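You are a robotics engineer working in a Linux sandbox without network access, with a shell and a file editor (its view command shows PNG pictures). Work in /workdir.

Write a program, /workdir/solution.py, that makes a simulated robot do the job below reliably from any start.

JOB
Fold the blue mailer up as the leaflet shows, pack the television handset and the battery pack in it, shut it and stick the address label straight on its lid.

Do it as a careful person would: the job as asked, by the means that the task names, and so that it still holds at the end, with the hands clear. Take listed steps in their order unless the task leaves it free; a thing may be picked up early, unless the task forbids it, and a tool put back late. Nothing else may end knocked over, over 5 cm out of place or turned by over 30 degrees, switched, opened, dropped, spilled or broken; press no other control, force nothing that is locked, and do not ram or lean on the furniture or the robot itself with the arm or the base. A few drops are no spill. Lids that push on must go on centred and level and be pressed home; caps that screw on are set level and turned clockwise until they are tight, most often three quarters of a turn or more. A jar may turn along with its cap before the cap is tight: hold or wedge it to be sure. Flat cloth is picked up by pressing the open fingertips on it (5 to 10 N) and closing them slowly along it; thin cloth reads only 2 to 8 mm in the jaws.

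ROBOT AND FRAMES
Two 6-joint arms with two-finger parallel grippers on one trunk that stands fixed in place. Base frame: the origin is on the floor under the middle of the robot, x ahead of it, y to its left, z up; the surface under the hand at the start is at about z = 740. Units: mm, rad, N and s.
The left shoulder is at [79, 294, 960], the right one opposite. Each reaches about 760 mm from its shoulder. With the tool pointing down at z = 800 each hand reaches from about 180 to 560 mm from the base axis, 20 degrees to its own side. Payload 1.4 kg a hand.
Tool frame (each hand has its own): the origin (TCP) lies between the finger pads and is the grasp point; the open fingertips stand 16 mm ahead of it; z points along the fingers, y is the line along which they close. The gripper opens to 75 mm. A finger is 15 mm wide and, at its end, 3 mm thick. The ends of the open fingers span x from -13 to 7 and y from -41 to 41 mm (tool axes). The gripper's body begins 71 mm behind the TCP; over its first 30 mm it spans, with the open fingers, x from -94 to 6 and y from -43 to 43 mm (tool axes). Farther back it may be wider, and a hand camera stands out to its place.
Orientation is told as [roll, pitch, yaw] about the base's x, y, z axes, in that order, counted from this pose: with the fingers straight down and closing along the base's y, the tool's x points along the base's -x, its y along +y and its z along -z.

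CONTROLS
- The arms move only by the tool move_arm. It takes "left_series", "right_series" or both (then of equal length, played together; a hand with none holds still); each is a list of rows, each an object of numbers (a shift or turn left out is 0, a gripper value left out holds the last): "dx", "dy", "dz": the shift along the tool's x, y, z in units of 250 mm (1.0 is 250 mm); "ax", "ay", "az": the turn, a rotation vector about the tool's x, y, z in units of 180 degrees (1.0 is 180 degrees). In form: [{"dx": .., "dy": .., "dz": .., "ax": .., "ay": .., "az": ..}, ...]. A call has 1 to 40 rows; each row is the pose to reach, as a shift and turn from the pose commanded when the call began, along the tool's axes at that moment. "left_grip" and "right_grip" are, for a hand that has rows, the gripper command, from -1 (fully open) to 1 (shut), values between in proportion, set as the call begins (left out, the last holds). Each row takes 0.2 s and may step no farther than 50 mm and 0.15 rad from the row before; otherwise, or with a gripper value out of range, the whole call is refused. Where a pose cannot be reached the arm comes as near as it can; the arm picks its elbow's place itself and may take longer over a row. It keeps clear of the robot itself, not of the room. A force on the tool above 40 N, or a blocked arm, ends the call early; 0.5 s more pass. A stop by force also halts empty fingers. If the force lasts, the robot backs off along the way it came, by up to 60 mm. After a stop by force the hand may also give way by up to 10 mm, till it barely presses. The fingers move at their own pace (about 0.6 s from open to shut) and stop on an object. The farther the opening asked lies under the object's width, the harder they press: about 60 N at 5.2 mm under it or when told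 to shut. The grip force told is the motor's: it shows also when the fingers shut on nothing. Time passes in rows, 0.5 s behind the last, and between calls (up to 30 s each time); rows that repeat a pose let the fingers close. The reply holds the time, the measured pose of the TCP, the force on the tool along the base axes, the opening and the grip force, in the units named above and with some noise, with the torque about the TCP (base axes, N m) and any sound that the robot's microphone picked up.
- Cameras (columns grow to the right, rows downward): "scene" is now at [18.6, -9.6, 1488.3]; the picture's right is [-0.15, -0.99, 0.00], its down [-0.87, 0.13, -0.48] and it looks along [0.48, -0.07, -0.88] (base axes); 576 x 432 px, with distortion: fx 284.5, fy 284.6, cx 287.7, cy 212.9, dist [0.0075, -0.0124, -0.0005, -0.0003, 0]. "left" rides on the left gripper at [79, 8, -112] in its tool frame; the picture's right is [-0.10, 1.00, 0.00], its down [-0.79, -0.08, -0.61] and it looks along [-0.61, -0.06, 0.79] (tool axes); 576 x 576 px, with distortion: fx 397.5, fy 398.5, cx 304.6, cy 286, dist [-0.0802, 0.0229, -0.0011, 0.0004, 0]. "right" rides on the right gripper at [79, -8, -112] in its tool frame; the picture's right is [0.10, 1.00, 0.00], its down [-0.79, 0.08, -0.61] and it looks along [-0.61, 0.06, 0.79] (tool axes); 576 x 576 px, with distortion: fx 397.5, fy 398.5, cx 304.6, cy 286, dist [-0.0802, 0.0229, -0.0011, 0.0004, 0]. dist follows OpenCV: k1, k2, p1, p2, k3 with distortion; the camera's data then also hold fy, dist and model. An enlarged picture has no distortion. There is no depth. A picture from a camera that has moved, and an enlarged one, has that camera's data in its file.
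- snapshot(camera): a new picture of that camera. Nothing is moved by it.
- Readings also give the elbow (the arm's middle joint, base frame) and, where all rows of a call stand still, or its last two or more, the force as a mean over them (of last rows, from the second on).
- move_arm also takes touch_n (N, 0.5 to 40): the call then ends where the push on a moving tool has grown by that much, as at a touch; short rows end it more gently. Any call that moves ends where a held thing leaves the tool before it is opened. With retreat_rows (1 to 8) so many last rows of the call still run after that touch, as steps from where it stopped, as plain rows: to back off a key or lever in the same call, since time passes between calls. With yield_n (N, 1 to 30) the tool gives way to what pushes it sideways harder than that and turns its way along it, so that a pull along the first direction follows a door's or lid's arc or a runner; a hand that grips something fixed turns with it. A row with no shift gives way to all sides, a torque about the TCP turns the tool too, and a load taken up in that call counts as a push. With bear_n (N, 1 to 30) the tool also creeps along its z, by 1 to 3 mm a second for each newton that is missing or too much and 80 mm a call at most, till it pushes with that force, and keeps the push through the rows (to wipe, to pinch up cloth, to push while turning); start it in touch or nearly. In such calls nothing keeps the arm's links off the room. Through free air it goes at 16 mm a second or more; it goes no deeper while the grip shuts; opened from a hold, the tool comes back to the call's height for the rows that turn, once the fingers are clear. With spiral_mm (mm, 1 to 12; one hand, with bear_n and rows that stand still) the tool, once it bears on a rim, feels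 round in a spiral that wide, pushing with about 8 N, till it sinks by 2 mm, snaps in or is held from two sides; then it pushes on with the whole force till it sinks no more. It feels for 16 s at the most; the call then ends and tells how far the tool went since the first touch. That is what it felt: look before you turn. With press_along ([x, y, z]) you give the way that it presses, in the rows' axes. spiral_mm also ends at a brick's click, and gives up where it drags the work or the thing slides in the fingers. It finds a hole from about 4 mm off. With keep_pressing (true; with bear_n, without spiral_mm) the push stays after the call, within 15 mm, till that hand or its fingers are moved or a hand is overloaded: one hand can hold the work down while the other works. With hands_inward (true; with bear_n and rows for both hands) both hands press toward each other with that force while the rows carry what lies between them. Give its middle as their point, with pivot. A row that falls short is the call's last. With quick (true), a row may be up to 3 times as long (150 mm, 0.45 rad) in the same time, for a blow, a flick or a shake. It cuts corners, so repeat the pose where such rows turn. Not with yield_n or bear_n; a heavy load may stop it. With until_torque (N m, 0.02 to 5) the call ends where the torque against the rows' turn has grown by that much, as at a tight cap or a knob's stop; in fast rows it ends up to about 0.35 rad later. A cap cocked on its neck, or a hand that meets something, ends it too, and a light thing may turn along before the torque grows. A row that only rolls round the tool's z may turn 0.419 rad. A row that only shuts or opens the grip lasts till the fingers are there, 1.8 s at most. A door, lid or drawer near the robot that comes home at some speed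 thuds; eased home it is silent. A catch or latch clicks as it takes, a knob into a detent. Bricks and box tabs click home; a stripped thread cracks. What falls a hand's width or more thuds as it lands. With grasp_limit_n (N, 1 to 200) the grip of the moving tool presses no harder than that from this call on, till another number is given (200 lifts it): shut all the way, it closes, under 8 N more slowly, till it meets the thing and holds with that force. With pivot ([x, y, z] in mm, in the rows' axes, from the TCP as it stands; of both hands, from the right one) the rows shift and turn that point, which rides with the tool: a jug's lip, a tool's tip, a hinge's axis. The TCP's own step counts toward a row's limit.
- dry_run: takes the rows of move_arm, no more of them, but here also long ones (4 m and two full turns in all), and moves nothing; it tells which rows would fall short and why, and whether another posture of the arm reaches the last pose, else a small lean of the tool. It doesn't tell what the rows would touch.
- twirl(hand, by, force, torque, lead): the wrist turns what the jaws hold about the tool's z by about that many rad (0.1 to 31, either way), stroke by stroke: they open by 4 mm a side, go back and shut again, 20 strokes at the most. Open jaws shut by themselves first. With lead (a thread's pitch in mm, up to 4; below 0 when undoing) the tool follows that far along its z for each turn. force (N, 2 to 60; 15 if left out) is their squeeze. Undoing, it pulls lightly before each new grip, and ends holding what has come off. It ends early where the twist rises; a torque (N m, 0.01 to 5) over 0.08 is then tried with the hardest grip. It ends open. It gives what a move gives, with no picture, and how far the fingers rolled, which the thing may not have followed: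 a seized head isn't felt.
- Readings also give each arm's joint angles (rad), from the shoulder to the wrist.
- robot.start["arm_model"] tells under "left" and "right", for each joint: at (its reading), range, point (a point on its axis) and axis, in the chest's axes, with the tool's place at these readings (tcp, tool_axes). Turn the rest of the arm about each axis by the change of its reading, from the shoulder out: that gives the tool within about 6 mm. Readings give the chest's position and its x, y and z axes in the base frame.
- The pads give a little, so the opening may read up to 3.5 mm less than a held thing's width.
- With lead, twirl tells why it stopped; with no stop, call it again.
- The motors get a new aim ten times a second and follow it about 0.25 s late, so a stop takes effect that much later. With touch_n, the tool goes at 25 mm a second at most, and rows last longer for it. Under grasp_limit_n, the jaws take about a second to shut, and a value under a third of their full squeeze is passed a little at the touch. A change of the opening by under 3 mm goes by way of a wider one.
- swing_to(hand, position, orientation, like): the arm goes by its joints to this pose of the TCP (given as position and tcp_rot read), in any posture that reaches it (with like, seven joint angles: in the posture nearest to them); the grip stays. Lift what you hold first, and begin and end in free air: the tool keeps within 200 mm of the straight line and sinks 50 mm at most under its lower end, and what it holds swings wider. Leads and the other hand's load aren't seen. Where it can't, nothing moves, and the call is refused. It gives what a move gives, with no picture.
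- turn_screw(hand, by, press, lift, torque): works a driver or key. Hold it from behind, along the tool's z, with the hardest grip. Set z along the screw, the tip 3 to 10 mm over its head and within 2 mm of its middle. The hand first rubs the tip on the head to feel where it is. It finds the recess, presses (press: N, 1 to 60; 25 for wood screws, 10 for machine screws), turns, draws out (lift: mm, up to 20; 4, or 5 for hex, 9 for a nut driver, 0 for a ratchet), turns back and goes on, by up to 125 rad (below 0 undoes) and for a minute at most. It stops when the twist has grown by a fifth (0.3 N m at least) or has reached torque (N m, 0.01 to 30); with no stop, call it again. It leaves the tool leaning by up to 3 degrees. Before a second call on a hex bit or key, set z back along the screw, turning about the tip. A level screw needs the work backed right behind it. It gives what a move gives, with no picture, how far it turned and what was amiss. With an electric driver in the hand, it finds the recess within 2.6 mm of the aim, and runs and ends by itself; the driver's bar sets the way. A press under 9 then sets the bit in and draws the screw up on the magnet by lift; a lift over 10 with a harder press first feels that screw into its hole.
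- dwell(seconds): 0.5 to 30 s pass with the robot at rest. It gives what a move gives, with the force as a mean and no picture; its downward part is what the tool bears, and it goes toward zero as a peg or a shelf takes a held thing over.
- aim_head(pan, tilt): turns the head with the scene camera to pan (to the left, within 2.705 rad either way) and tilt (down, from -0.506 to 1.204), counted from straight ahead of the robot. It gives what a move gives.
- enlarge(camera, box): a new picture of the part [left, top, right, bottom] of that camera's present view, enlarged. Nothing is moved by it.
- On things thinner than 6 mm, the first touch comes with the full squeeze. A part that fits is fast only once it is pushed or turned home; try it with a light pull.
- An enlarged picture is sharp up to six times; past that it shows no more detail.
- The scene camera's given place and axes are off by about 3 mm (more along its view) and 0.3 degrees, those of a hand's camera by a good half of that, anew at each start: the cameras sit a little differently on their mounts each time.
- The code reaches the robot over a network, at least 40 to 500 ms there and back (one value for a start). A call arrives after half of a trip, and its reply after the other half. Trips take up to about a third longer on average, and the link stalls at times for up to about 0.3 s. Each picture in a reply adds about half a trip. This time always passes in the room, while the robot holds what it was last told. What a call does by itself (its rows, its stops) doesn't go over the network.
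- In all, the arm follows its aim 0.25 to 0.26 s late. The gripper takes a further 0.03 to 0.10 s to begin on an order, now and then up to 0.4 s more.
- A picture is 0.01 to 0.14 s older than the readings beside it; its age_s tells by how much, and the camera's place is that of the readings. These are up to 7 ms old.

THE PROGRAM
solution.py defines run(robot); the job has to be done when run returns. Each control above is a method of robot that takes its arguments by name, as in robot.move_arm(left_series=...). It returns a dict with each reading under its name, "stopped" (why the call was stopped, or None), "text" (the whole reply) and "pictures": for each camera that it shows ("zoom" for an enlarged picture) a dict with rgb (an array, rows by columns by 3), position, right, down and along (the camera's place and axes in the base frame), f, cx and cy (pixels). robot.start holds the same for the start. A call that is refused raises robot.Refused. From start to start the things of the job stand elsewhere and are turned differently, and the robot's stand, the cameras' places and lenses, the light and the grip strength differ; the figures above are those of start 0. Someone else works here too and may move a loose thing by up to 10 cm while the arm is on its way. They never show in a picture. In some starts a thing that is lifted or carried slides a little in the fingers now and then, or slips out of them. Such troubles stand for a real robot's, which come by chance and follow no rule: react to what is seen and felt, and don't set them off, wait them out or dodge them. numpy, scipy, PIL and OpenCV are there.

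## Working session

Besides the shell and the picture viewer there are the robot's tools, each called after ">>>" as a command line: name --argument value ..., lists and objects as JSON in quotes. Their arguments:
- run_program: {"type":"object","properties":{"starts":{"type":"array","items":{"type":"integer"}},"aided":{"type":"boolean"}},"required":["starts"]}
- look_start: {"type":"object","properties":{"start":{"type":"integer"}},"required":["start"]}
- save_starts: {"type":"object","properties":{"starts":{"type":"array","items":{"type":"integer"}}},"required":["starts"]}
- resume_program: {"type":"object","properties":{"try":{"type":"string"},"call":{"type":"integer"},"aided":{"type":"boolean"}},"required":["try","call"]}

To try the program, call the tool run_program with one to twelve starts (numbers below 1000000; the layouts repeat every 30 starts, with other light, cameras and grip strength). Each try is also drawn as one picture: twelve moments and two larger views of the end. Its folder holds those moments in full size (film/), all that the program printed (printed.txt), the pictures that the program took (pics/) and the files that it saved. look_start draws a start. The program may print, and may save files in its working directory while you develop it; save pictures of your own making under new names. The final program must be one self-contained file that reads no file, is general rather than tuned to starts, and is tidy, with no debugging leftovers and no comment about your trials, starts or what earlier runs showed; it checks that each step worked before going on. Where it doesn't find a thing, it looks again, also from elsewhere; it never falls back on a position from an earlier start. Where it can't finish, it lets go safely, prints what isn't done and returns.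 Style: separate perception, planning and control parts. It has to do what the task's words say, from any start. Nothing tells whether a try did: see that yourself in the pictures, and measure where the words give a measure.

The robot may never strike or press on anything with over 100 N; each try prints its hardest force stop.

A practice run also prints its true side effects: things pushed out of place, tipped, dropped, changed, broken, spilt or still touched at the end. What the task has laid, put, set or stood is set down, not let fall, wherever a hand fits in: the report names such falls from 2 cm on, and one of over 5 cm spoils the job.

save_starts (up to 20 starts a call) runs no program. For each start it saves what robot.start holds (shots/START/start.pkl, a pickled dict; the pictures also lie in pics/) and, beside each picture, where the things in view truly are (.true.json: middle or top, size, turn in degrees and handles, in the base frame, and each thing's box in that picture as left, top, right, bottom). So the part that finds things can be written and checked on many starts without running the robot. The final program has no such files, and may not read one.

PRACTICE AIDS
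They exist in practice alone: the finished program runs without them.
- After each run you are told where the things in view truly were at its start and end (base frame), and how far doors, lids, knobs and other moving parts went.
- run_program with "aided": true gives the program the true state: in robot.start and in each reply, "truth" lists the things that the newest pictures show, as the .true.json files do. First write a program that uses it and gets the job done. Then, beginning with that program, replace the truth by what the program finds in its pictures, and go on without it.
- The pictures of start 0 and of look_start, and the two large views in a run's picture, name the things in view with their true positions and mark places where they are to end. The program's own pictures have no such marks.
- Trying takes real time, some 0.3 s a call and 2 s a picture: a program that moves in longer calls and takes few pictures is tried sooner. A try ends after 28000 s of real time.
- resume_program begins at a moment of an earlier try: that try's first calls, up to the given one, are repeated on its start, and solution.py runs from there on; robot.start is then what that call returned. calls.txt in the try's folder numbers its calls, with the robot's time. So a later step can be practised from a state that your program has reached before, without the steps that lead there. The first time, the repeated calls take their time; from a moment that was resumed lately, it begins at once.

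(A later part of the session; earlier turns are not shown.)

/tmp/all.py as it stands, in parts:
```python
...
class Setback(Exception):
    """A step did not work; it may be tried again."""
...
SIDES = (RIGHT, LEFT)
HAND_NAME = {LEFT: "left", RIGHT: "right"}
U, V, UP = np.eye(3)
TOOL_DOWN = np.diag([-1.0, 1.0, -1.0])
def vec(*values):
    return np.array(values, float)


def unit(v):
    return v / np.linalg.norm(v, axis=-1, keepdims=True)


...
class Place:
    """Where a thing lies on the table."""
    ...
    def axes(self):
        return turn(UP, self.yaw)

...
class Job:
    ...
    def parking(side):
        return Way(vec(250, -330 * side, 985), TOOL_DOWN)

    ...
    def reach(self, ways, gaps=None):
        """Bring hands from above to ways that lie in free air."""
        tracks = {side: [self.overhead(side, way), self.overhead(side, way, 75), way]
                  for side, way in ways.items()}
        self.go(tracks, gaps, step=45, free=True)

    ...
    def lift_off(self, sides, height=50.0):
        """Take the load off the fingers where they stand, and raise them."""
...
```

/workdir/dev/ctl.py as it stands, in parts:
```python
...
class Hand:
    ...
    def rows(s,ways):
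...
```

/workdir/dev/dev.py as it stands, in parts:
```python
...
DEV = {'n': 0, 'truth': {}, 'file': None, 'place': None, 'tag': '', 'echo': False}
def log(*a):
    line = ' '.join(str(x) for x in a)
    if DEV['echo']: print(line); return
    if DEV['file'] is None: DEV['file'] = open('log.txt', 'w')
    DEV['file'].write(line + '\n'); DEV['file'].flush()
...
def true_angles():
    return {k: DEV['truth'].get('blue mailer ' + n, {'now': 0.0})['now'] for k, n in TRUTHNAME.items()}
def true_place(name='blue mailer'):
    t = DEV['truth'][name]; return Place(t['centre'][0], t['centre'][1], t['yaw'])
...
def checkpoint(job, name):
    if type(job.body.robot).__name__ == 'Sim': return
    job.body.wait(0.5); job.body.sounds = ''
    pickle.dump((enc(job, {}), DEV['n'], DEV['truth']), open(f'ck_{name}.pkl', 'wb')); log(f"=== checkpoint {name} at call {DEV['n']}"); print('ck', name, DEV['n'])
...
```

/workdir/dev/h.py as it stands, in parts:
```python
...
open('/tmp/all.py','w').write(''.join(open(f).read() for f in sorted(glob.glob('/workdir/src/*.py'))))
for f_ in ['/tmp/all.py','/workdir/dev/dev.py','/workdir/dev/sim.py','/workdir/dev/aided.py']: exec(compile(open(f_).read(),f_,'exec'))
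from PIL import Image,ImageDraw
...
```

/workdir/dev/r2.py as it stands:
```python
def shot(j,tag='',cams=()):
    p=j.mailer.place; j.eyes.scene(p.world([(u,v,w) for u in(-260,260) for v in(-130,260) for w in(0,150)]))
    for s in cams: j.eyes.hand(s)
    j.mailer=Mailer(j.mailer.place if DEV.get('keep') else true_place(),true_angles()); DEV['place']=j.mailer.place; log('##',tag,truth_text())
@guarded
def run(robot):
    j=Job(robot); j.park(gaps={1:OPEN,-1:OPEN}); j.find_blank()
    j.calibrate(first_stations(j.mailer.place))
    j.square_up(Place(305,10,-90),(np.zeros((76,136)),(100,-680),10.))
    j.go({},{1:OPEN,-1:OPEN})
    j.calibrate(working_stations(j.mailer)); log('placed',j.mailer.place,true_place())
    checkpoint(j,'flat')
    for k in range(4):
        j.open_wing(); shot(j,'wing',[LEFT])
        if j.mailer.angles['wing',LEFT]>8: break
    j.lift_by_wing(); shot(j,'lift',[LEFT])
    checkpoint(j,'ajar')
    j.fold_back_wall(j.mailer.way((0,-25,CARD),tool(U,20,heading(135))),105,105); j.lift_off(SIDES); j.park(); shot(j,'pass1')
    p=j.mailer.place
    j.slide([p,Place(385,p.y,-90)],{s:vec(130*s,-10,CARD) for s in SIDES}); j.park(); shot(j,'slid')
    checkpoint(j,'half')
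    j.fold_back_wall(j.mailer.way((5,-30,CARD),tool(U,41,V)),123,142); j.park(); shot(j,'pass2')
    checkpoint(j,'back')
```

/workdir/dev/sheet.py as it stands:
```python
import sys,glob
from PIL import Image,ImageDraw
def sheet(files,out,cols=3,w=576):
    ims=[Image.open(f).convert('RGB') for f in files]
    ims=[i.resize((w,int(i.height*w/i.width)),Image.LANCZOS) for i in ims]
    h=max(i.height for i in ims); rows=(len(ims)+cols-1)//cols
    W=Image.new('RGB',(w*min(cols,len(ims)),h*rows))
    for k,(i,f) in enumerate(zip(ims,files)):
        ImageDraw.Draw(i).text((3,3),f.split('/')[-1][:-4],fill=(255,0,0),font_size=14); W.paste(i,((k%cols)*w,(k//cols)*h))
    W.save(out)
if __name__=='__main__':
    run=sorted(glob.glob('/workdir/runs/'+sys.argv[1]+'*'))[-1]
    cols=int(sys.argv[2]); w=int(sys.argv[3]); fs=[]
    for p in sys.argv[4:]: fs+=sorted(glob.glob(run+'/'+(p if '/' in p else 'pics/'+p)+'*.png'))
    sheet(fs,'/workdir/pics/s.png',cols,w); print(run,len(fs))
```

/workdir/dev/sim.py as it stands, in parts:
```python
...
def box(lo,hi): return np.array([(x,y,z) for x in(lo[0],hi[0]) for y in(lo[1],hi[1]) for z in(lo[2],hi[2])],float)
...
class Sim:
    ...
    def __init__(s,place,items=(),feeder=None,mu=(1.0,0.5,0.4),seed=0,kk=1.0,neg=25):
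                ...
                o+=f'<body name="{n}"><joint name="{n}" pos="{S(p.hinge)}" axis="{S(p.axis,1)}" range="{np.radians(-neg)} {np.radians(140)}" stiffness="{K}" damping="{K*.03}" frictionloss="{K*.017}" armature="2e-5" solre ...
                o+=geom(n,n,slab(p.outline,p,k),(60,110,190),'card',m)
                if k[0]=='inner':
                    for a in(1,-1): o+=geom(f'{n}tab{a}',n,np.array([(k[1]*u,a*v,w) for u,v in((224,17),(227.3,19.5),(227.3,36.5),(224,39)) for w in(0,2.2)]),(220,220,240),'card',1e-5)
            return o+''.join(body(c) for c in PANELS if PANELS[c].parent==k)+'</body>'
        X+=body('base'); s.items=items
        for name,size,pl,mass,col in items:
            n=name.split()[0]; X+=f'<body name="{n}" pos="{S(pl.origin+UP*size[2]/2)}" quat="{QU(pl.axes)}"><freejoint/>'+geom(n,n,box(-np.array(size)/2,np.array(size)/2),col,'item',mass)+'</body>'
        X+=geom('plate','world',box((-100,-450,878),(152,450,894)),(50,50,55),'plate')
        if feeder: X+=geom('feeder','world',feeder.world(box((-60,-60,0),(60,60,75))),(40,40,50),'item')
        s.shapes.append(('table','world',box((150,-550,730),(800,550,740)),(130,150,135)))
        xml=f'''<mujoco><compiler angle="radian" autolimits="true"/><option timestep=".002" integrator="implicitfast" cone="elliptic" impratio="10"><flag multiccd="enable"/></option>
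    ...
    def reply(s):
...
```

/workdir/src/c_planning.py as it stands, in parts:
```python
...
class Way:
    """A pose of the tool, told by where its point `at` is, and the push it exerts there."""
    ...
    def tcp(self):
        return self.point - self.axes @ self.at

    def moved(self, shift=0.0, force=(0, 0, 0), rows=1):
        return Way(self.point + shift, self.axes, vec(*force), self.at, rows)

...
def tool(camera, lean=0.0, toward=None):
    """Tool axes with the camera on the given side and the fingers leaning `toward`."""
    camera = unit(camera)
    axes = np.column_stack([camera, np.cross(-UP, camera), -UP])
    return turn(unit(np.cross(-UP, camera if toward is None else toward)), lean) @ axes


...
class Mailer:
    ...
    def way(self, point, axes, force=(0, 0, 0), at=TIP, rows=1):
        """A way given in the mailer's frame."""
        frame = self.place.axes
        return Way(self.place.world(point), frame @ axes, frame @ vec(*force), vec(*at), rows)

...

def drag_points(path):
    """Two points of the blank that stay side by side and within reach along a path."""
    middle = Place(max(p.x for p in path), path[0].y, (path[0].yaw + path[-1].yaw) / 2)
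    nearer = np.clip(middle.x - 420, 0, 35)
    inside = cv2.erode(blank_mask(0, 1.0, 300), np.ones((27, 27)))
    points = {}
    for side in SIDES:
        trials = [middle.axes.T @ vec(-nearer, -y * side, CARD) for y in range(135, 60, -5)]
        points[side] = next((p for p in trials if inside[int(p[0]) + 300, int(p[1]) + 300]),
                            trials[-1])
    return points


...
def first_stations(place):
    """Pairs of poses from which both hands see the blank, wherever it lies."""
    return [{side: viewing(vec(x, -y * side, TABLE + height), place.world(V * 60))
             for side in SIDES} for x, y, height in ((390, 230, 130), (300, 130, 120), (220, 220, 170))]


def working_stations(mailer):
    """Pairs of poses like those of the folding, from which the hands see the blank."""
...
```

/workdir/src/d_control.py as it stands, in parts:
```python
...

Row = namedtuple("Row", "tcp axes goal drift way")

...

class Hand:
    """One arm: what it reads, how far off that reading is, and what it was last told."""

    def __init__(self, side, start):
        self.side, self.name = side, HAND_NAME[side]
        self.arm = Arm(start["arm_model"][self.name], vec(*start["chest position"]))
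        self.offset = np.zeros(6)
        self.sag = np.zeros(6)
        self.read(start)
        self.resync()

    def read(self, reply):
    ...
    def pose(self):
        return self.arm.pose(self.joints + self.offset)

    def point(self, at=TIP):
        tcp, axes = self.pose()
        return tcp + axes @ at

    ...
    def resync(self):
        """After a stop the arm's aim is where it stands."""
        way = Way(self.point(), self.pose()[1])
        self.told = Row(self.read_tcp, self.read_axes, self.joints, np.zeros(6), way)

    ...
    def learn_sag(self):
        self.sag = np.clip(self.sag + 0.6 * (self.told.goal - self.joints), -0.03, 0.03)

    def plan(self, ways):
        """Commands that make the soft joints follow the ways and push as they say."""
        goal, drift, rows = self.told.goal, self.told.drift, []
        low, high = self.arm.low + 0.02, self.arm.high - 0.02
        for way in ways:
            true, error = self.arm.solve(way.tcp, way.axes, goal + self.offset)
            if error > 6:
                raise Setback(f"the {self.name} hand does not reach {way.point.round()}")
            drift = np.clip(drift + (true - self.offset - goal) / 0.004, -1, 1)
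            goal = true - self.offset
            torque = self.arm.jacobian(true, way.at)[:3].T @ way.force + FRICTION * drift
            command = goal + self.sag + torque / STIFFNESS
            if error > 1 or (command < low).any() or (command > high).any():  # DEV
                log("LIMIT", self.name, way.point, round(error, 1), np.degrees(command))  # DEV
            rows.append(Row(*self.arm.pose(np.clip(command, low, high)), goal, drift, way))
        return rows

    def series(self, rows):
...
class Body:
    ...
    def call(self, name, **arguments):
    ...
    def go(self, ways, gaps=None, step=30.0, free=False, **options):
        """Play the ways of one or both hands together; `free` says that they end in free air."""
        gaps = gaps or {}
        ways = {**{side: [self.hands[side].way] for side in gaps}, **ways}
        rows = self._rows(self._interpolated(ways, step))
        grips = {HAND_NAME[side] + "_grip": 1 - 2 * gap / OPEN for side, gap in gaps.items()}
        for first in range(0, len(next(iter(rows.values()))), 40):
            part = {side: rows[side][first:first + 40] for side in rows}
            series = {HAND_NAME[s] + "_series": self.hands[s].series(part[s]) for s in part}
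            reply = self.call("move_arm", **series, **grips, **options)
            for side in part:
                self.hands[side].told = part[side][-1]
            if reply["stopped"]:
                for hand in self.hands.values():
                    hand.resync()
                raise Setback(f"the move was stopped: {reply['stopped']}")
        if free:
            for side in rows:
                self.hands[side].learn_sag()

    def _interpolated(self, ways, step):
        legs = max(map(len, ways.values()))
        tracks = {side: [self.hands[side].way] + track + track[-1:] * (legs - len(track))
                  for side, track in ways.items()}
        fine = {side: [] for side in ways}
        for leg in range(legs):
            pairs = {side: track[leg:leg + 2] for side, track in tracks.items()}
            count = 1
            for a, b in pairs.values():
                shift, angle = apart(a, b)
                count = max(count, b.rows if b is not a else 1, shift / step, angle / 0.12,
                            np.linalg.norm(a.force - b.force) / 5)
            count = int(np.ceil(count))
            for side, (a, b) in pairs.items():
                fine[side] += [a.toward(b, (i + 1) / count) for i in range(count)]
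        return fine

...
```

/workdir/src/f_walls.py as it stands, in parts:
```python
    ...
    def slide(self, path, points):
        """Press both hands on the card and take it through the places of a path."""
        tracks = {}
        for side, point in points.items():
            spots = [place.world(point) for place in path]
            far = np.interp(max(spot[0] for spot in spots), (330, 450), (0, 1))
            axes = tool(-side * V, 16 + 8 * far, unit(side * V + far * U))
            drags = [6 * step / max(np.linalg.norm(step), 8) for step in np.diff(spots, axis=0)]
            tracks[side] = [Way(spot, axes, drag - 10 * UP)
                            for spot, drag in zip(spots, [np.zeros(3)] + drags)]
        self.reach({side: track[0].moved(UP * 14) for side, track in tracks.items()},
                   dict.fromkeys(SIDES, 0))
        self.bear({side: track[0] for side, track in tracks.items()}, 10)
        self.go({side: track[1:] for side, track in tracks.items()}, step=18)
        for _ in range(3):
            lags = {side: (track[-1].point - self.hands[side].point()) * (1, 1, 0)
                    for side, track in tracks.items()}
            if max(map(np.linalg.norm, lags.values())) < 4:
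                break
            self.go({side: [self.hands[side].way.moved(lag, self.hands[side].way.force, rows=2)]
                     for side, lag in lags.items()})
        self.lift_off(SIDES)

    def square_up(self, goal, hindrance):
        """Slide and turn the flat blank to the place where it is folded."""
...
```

```bash
cd /workdir && python3 - <<'E'
s=open('src/d_control.py').read()
s=s.replace('''Row = namedtuple(''','''TRUNK = vec(153, 851)                               # front and top of the trunk's plate
HULL = np.array([(87, 0, -122, 32), (0, 0, 0, 26), (0, 0, -40, 45), (-44, 0, -110, 50),
                 (-44, 0, -166, 50)] + [(x, y, -80, 29) for x in (-81, -5) for y in (-50, 50)])

Row = namedtuple(''')
s=s.replace('''class Hand:
''','''def trunk_gap(tcp, axes):
    """The room between the trunk and balls that enclose the hand."""
    out = (tcp + HULL[:, :3] @ axes.T)[:, ::2] - TRUNK
    return (np.linalg.norm(out.clip(0), axis=1) + out.max(1).clip(None, 0) - HULL[:, 3]).min()


class Hand:
''')
s=s.replace('''        self.sag = np.zeros(6)
        self.read(start)''','''        self.sag = np.zeros(6)
        self.astray = False
        self.read(start)''')
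s=s.replace('''            rows.append(Row(*self.arm.pose(np.clip(command, low, high)), goal, drift, way))
''','''            rows.append(Row(*self.arm.pose(np.clip(command, low, high)), goal, drift, way))
            if trunk_gap(*rows[-1][:2]) < 0: log("TRUNK", self.name, way.point, round(trunk_gap(*rows[-1][:2])))  # DEV
''')
s=s.replace('''            if reply["stopped"]:
                for hand in self.hands.values():
                    hand.resync()
                raise Setback(f"the move was stopped: {reply['stopped']}")
        if free:
            for side in rows:
                self.hands[side].learn_sag()
''','''            if reply["stopped"]:
                for hand in self.hands.values():
                    hand.resync()
                raise Setback(f"the move was stopped: {reply['stopped']}")
            for side in part:
                if f"{HAND_NAME[side]} hand out of reach" in reply["text"]:
                    self.hands[side].astray = True
        if free:
            for side in rows:
                self.settle(self.hands[side])

    def settle(self, hand):
        """In free air: restore the arm's aim if a row fell short, else learn how it sags."""
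        if hand.astray:
            angles = Rotation.from_matrix(hand.told.axes @ TOOL_DOWN).as_euler("xyz")
            try:
                self.call("swing_to", hand=hand.name, position=hand.told.tcp.tolist(),
                          orientation=angles.tolist(), like=np.insert(hand.joints, 2, 0).tolist())
            except self.robot.Refused as refusal:
                raise Setback(f"the {hand.name} hand does not reach its place") from refusal
            hand.astray = False
        else:
            hand.learn_sag()
''')
open('src/d_control.py','w').write(s)
s=open('src/f_walls.py').read()
old=s[s.index("            far = np.interp(max(spot"):s.index("        self.reach({side: track[0].moved(UP * 14)")]
s=s.replace(old,'''            drags = [6 * step / max(np.linalg.norm(step), 8) for step in np.diff(spots, axis=0)]
            tracks[side] = [Way(spot, dragging(side, spot), drag - 10 * UP)
                            for spot, drag in zip(spots, [np.zeros(3)] + drags)]
''')
old=s[s.index("        for _ in range(3):\n            lags"):s.index("        self.lift_off(SIDES)\n\n    def square_up")]
s=s.replace(old,'''        for _ in range(2):
            lags = {side: (track[-1].point - self.hands[side].point()) * (1, 1, 0)
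                    for side, track in tracks.items()}
            if max(map(np.linalg.norm, lags.values())) < 5:
                break
            self.go({side: [self.hands[side].way.moved(0.8 * lag, self.hands[side].way.force, 2)]
                     for side, lag in lags.items()})
''')
open('src/f_walls.py','w').write(s)
s=open('src/c_planning.py').read()
s=s.replace('''def drag_points(path):''','''def dragging(side, spot):
    """The axes of a hand that presses on a spot: it leans away from the other and from afar."""
    far = np.interp(spot[0], (270, 450), (-0.3, 1))
    return tool(-side * V, 16 + 8 * max(far, 0), unit(side * V + far * U))


def drag_points(path):''').replace("(220, 220, 170))]","(250, 240, 190))]")
open('src/c_planning.py','w').write(s)
s=open('dev/sim.py').read()
s=s.replace("box((-100,-450,878),(152,450,894))","box((-100,-450,800),(150,450,848))")
open('dev/sim.py','w').write(s)
s=open('dev/r2.py').read()
s=s.replace("j.mailer=Mailer(j.mailer.place if DEV.get('keep') else true_place(),true_angles());","t=true_place(); b=j.bias; j.mailer=Mailer(Place(t.x+b[0],t.y+b[1],t.yaw+b[2]),true_angles());")
s=s.replace("    checkpoint(j,'flat')","    p,t=j.mailer.place,true_place(); j.bias=[p.x-t.x,p.y-t.y,p.yaw-t.yaw]\n    checkpoint(j,'flat')")
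a=s.index('def shot'); b=s.index('@guarded')
open('dev/aided.py','a').write(s[a:b]); open('dev/r2.py','w').write(s[b:])
E
python3 - <<'E'
exec(open('/workdir/dev/h.py').read())
for p in(Place(263,-158,-75),Place(468,-110,-124),Place(448,-77,113),Place(367,11,-106)):
    print([round(trunk_gap(w.tcp,w.axes)) for st in first_stations(p) for w in st.values()])
print([round(trunk_gap(w.tcp,w.axes)) for st in working_stations(Mailer(Place(300,10,-90),{})) for w in st.values()])
w=Job.parking(1); print(trunk_gap(w.tcp,w.axes))
E
python3 dev/build.py dev/aided.py dev/r2.py
```

```text
[193, 188, 117, 112, 110, 109]
[179, 175, 96, 86, 108, 107]
[202, 187, 117, 109, 110, 108]
[194, 193, 111, 111, 109, 109]
[109, 109, 109, 109, 52, 52, 29, 29]
153.17589123540031
1291 lines
```

>>> run_program --starts '[15]' --aided true

```text
start 15: the program ran to its end; ended at 250 s after 117 calls; force stops 0; side effects: none; picture: runs/025_start15/film.png
truly, at the start (base frame, mm): blue mailer middle [424.0, -19.0, 741.0], turned -68.0 degrees; television handset middle [454.0, 353.0, 749.0], turned 38.0 degrees; blue mailer inside top [428.0, -17.0, 743.0], turned -68.0 degrees; battery pack middle [337.0, 358.0, 748.0], turned -22.0 degrees; address label middle [425.0, -375.0, 815.0], turned -100.0 degrees; blue mailer left inner wall middle [349.0, 163.0, 741.0], turned to 0.0 degrees (shut 90.0, open 0.0); blue mailer left wall top middle [362.0, 132.0, 741.0], turned to 0.0 degrees (shut 90.0, open 0.0); blue mailer left outer wall middle [375.0, 101.0, 741.0], turned to -0.0 degrees (shut 90.0, open 0.0); blue mailer left back ear middle [455.0, 123.0, 741.0], turned to 0.0 degrees (shut 90.0, open 0.0); blue mailer left front ear middle [302.0, 59.0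, 741.0], turned to -0.0 degrees (shut 90.0, open 0.0); blue mailer front wall middle [346.0, -51.0, 741.0], turned to 0.0 degrees (shut 90.0, open 0.0); blue mailer left lid wing middle [537.0, 147.0, 741.0], turned to 0.0 degrees (shut 90.0, open 0.0); blue mailer right front ear middle [392.0, -160.0, 741.0], turned to -0.0 degrees (shut 90.0, open 0.0); blue mailer back wall middle [502.0, 14.0, 741.0], turned to -0.0 degrees (shut 90.0, open 0.0); blue mailer right outer wall middle [473.0, -138.0, 741.0], turned to -0.0 degrees (shut 90.0, open 0.0); blue mailer right wall top middle [486.0, -169.0, 741.0], turned to 0.0 degrees (shut 90.0, open 0.0)
truly, at the end (base frame, mm): blue mailer middle [378.0, 4.0, 741.0], turned -92.0 degrees; television handset middle [454.0, 353.0, 749.0], turned 38.0 degrees; blue mailer inside top [382.0, 4.0, 743.0], turned -92.0 degrees; battery pack middle [337.0, 358.0, 748.0], turned -22.0 degrees; address label middle [425.0, -375.0, 815.0], turned -100.0 degrees; blue mailer left inner wall middle [385.0, 200.0, 742.0], turned to -0.0 degrees (shut 90.0, open 0.0); label feeder middle [465.0, -382.0, 777.0], turned -100.0 degrees; blue mailer right inner wall middle [371.0, -192.0, 742.0], turned to -0.1 degrees (shut 90.0, open 0.0); blue mailer left front ear middle [299.0, 126.0, 742.0], turned to 0.3 degrees (shut 90.0, open 0.0); blue mailer left wall top middle [384.0, 167.0, 742.0], turned to 0.3 degrees (shut 90.0, open 0.0); blue mailer right wall top middle [372.0, -159.0, 742.0], turned to 0.3 degrees (shut 90.0, open 0.0); blue mailer right front ear middle [290.0, -111.0, 742.0], turned to 0.2 degrees (shut 90.0, open 0.0); blue mailer left outer wall middle [383.0, 133.0, 741.0], turned to -0.0 degrees (shut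 90.0, open 0.0); blue mailer right outer wall middle [373.0, -125.0, 742.0], turned to 0.0 degrees (shut 90.0, open 0.0); blue mailer left back ear middle [465.0, 120.0, 742.0], turned to 0.3 degrees (shut 90.0, open 0.0); blue mailer right back ear middle [457.0, -118.0, 742.0], turned to 0.3 degrees (shut 90.0, open 0.0)
truly, parts that move: blue mailer left inner wall turns from 90 (shut) to 0 (open) degrees: 0 at the start, 0 to 0 on the way, -0 at the end; blue mailer left wall top turns from 90 (shut) to 0 (open) degrees: 0 at the start, 0 to 0.6 on the way, 0.3 at the end; blue mailer left outer wall turns from 90 (shut) to 0 (open) degrees: -0 at the start, -0.1 to 0.1 on the way, -0 at the end; blue mailer left back ear turns from 90 (shut) to 0 (open) degrees: 0 at the start, 0 to 0.3 on the way, 0.3 at the end; blue mailer left front ear turns from 90 (shut) to 0 (open) degrees: -0 at the start, -0 to 0.3 on the way, 0.3 at the end; blue mailer front wall turns from 90 (shut) to 0 (open) degrees: 0 at the start, 0 to 0.2 on the way, 0.2 at the end; blue mailer left lid wing turns from 90 (shut) to 0 (open) degrees: 0 at the start, 0 to 35.6 on the way, 32.1 at the end; blue mailer right front ear turns from 90 (shut) to 0 (open) degrees: -0 at the start, -0 to 0.2 on the way, 0.2 at the end
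ck flat 46
ck ajar 88
ck half 105
ck back 117
```

```bash
cd /workdir && cut -c1-200 runs/025*/log.txt | grep -v "hand<\|scene<\|park<\|calibrate<" | sed -n '2,200p' | sed 's/box([^)]*)//' | head -75
```

```text
[15] reach<slide t=22 |r[133 -32  14] F[0 1 2] g0 |l[-133   20   16] F[0 0 1] g0 
[16] bear<slide t=25 |r[133 -33   3] F[ 0 -2 13] g0 |l[-135   19    2] F[-2 -2 13] g0 
[17] slide<square_up t=29 |r[  38 -181    4] F[1 4 8] g0 |l[-189  -34    2] F[2 4 8] g0 
[18] lift_off<slide t=31 |r[  38 -178   57] F[-1  0 -2] g0 |l[-187  -31   55] F[ 1 -1 -2] g0 
[22] reach<slide t=41 |r[137  -6  17] F[0 1 2] g0 |l[-136    3   16] F[0 2 2] g0 
[23] bear<slide t=44 |r[137  -6   4] F[ 1 -1 15] g0 |l[-137    2    2] F[-1  0 12] g0 
[24] slide<square_up t=45 |r[131 -33   4] F[0 5 9] g0 |l[-145  -13    1] F[ 2  5 11] g0 
[25] slide<square_up t=47 |l[-143  -11    2] F[ 1  2 14] g0 
[26] slide<square_up t=48 
[27] lift_off<slide t=50 |r[128 -29  56] F[ 1 -1 -2] g0 |l[-142   -7   54] F[ 1  2 -2] g0 
[31] run<run t=57 |r[339 -66 245] F[-1  0 -2] g75 |l[-322  -46  245] F[ 0 -2  0] g75 
calibration {0: 1, 1: 4, -1: 4} [ 0.1 -0.7  1.1 -3.7 -1.4  1.3 -1.3  0.3 -0.1 -0.8 -0.7  0.3] [-0.6 -1.9  2.7 -0.2 -0.1 -1.9  0.7  0.3 -1.3 -0.7  0.2 -0.  -0.9 -0.6  0.4  0.2 -0.4 -0.1] rms [1.  0.4 0
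placed Place(x=np.float64(307.2806917435342), y=np.float64(11.586024292275662), yaw=np.float64(-88.02117435699259)) Place(x=301.0, y=7.0, yaw=-89.0)
[46] checkpoint<run t=80 |r[341 -67 242] F[ 0 -3 -2] g75 
=== checkpoint flat at call 46
[47] reach<open_wing t=84 |r[ 48 147  15] F[1 0 2] g0 |l[-146  172   13] F[0 0 1] g0 
[48] bear<open_wing t=87 |r[ 51 146   3] F[ 2 -3 19] g0 
[49] bear<pry t=89 |l[-151  173   -1] F[-1 -4  8] g0 
[50] pry<open_wing t=91 |l[-139  171    0] F[-8 -6  6] g0 
[51] pry<open_wing t=94 |l[-154  174   18] F[ 1 -1  1] g0 
[52] lift_off<open_wing t=96 |r[ 50 147  54] F[ 1 -2 -2] g0 |l[-153  177   68] F[ 0 -3 -2] g0 
## wing  
[55] reach<open_wing t=98 |r[ 50 150  15] F[0 1 1] g0 |l[-145  172   13] F[0 1 3] g0 
[56] bear<open_wing t=102 |r[ 53 147   3] F[ 1 -1 18] g0 
[57] bear<pry t=104 |l[-150  176   -1] F[ 0 -2  7] g0 
[58] pry<open_wing t=106 |l[-138  174    0] F[-7 -5  5] g0 
[59] pry<open_wing t=109 |l[-154  177   19] F[ 0 -3  3] g0 
[60] lift_off<open_wing t=111 |r[ 52 150  55] F[ 0  0 -1] g0 |l[-154  179   70] F[ 0  0 -2] g0 
## wing  
[63] reach<open_wing t=113 |r[ 50 150  16] F[0 2 1] g0 |l[-146  174   15] F[ 0 -2  2] g0 
[64] bear<open_wing t=116 |r[ 52 147   3] F[ 1  1 18] g0 
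[65] bear<pry t=119 |l[-151  172   -1] F[-1 -4  7] g0 
[66] pry<open_wing t=121 |l[-138  172    0] F[-8 -5  5] g0 
[67] pry<open_wing t=123 |l[-155  177   17] F[1 1 2] g0 
[68] lift_off<open_wing t=126 |r[ 51 149  54] F[ 2 -1 -2] g0 |l[-155  181   69] F[-1 -3 -3] g0 
## wing  
[71] reach<open_wing t=128 |r[ 51 149  16] F[0 1 0] g0 |l[-146  174   14] F[0 1 1] g0 
[72] bear<open_wing t=131 |r[ 54 144   3] F[ 1  0 19] g0 
[73] bear<pry t=134 |l[-152  175   -1] F[ 1 -1  7] g0 
[74] pry<open_wing t=136 |l[-138  174    0] F[-7 -3  5] g0 
[75] pry<open_wing t=138 |l[-155  177   18] F[1 2 1] g0  Lw=21
[76] lift_off<open_wing t=140 |r[ 53 147  56] F[ 1  0 -2] g0 |l[-155  182   70] F[ 0  0 -1] g0  Lw=21
## wing  Lw=21
[79] reach<lift_by_wing t=146 |r[  0 -26  17] F[0 0 1] g0 |l[-152  174   15] F[ 0 -3  1] g0  Lw=21
TRUNK right [282.3  10.7 742.2] -1
TRUNK right [282.3  10.7 742.2] -8
[80] bear<lift_by_wing t=149 |r[  7 -29   4] F[ 1 -1 26] g0  Lw=21
[81] lift_by_wing<run t=151 |l[-112  168    3] F[-3  4 -3] g0  Lw=29
[82] lift_by_wing<run t=154 |l[-110   95  109] F[-1  4 -2] g0  Lw=25
[83] lift_by_wing<run t=158  Lw=25
[84] lift_by_wing<run t=161 |l[-166  162   31] F[ 1 -4  1] g0  Lw=25
TRUNK right [280.5   7.2 742.9] 0
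[85] lift_off<lift_by_wing t=163 |r[  3 -25  56] F[ 0  0 -1] g0 |l[-166  164   80] F[ 0  0 -2] g0  Lw=25
## lift  Lw=25
[88] checkpoint<run t=165  Lw=25
=== checkpoint ajar at call 88
[89] reach<fold_back_wall t=167 |r[  1 -24  14] F[0 0 2] g0 |l[-165  133    5] F[ 1 -4  3] g0  Lw=25
TRUNK right [282.3  11.7 742.2] -5
TRUNK right [282.3  11.7 742.2] -12
[90] bear<fold_back_wall t=170 |r[  7 -30   2] F[ 1 -1 26] g0  Lw=25
[91] fold_back_wall<run t=173 |l[-97 138   7] F[-6  2  4] g0  Lw=34
[92] fold_back_wall<run t=177 |l[-91   7  58] F[-1  5 -2] g0  Lw=34
[93] fold_back_wall<run t=180 |l[-169  106   66] F[ 2 -3  1] g0  Lw=32
TRUNK right [280.9   9.1 742. ] -5
TRUNK right [279.6   6.5 741.9] -1
[94] lift_off<run t=183 |r[  5 -26  55] F[ 0  1 -3] g0 |l[-168  108  114] F[ 0  0 -2] g0  Lw=32
## pass1  Lw=32
[97] reach<slide t=192 |r[130 -11  16] F[-1  1  2] g0 |l[-132  -12   14] F[0 0 2] g0  Lw=32
[98] bear<slide t=194 |r[130 -12   3] F[-1  0 13] g0 |l[-132  -13    2] F[-2 -1 14] g0  Lw=32
[99] slide<run t=196 |r[134  89   6] F[ 0 -2  2] g0 |l[-130   77    3] F[-2 -9 10] g0  Lw=32
[100] slide<run t=198 |r[134  71   4] F[-1  2 -1] g0 |l[-126   96    4] F[2 3 0] g0  Lw=32
[101] slide<run t=199 |r[133  64   4] F[-1  3 -1] g0 |l[-128   79    4] F[1 4 0] g0  Lw=32
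[102] lift_off<slide t=201 |r[132  68  58] F[ 0  1 -2] g0 |l[-127   82   56] F[ 1  0 -2] g0  Lw=32
## slid  Lw=32
[105] checkpoint<run t=207  Lw=32
```

```bash
cd /workdir && cut -c1-200 runs/025*/log.txt | grep -v "hand<\|scene<\|park<\|calibrate<" | sed 's/box([^)]*)//' | tail -14; ls runs/025*/pics | grep -v json | tail -14 | tr '\n' ' '; python3 dev/sheet.py 025 3 500 '08[6-7]*' '096*' '104*' '116*' 'film/09*' 'film/10*'
```

```text
=== checkpoint half at call 105
[106] reach<fold_back_wall t=211 |r[  6 -31  14] F[0 0 2] g0 |l[-165  131    5] F[ 2 -9  5] g0  Lw=31
[107] bear<fold_back_wall t=214 |r[  8 -32   3] F[ 1 -1 26] g0  Lw=31
[108] fold_back_wall<run t=217 |l[-98 137   6] F[-4  5  2] g0  Lw=36
[109] fold_back_wall<run t=221 |l[-93 -13  38] F[-1  4 -2] g0  Lw=36
[110] fold_back_wall<run t=222 |l[-102   -8   28] F[0 3 1] g0  Lw=36
[111] fold_back_wall<run t=226 |r[256 -51  24] F[-2  0 -2] g0  Lw=36
[112] fold_back_wall<run t=228 |l[-108  -26    5] F[-1  4  0] g0  Lw=36
[113] fold_back_wall<run t=241  Lw=36
[114] fold_back_wall<run t=244 |l[-169   86   74] F[ 1 -2  0] g0  Lw=32
## pass2  Lw=32
[117] checkpoint<run t=250  Lw=32
=== checkpoint back at call 117
real time 398
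056_zoom.png 067_zoom.png 068_left.png 077_zoom.png 078_left.png 087_zoom.png 088_left.png 097_zoom.png 098_left.png 108_zoom.png 109_left.png 121_zoom.png 130_zoom.png 145_zoom.png /workdir/runs/025_start15 3
```

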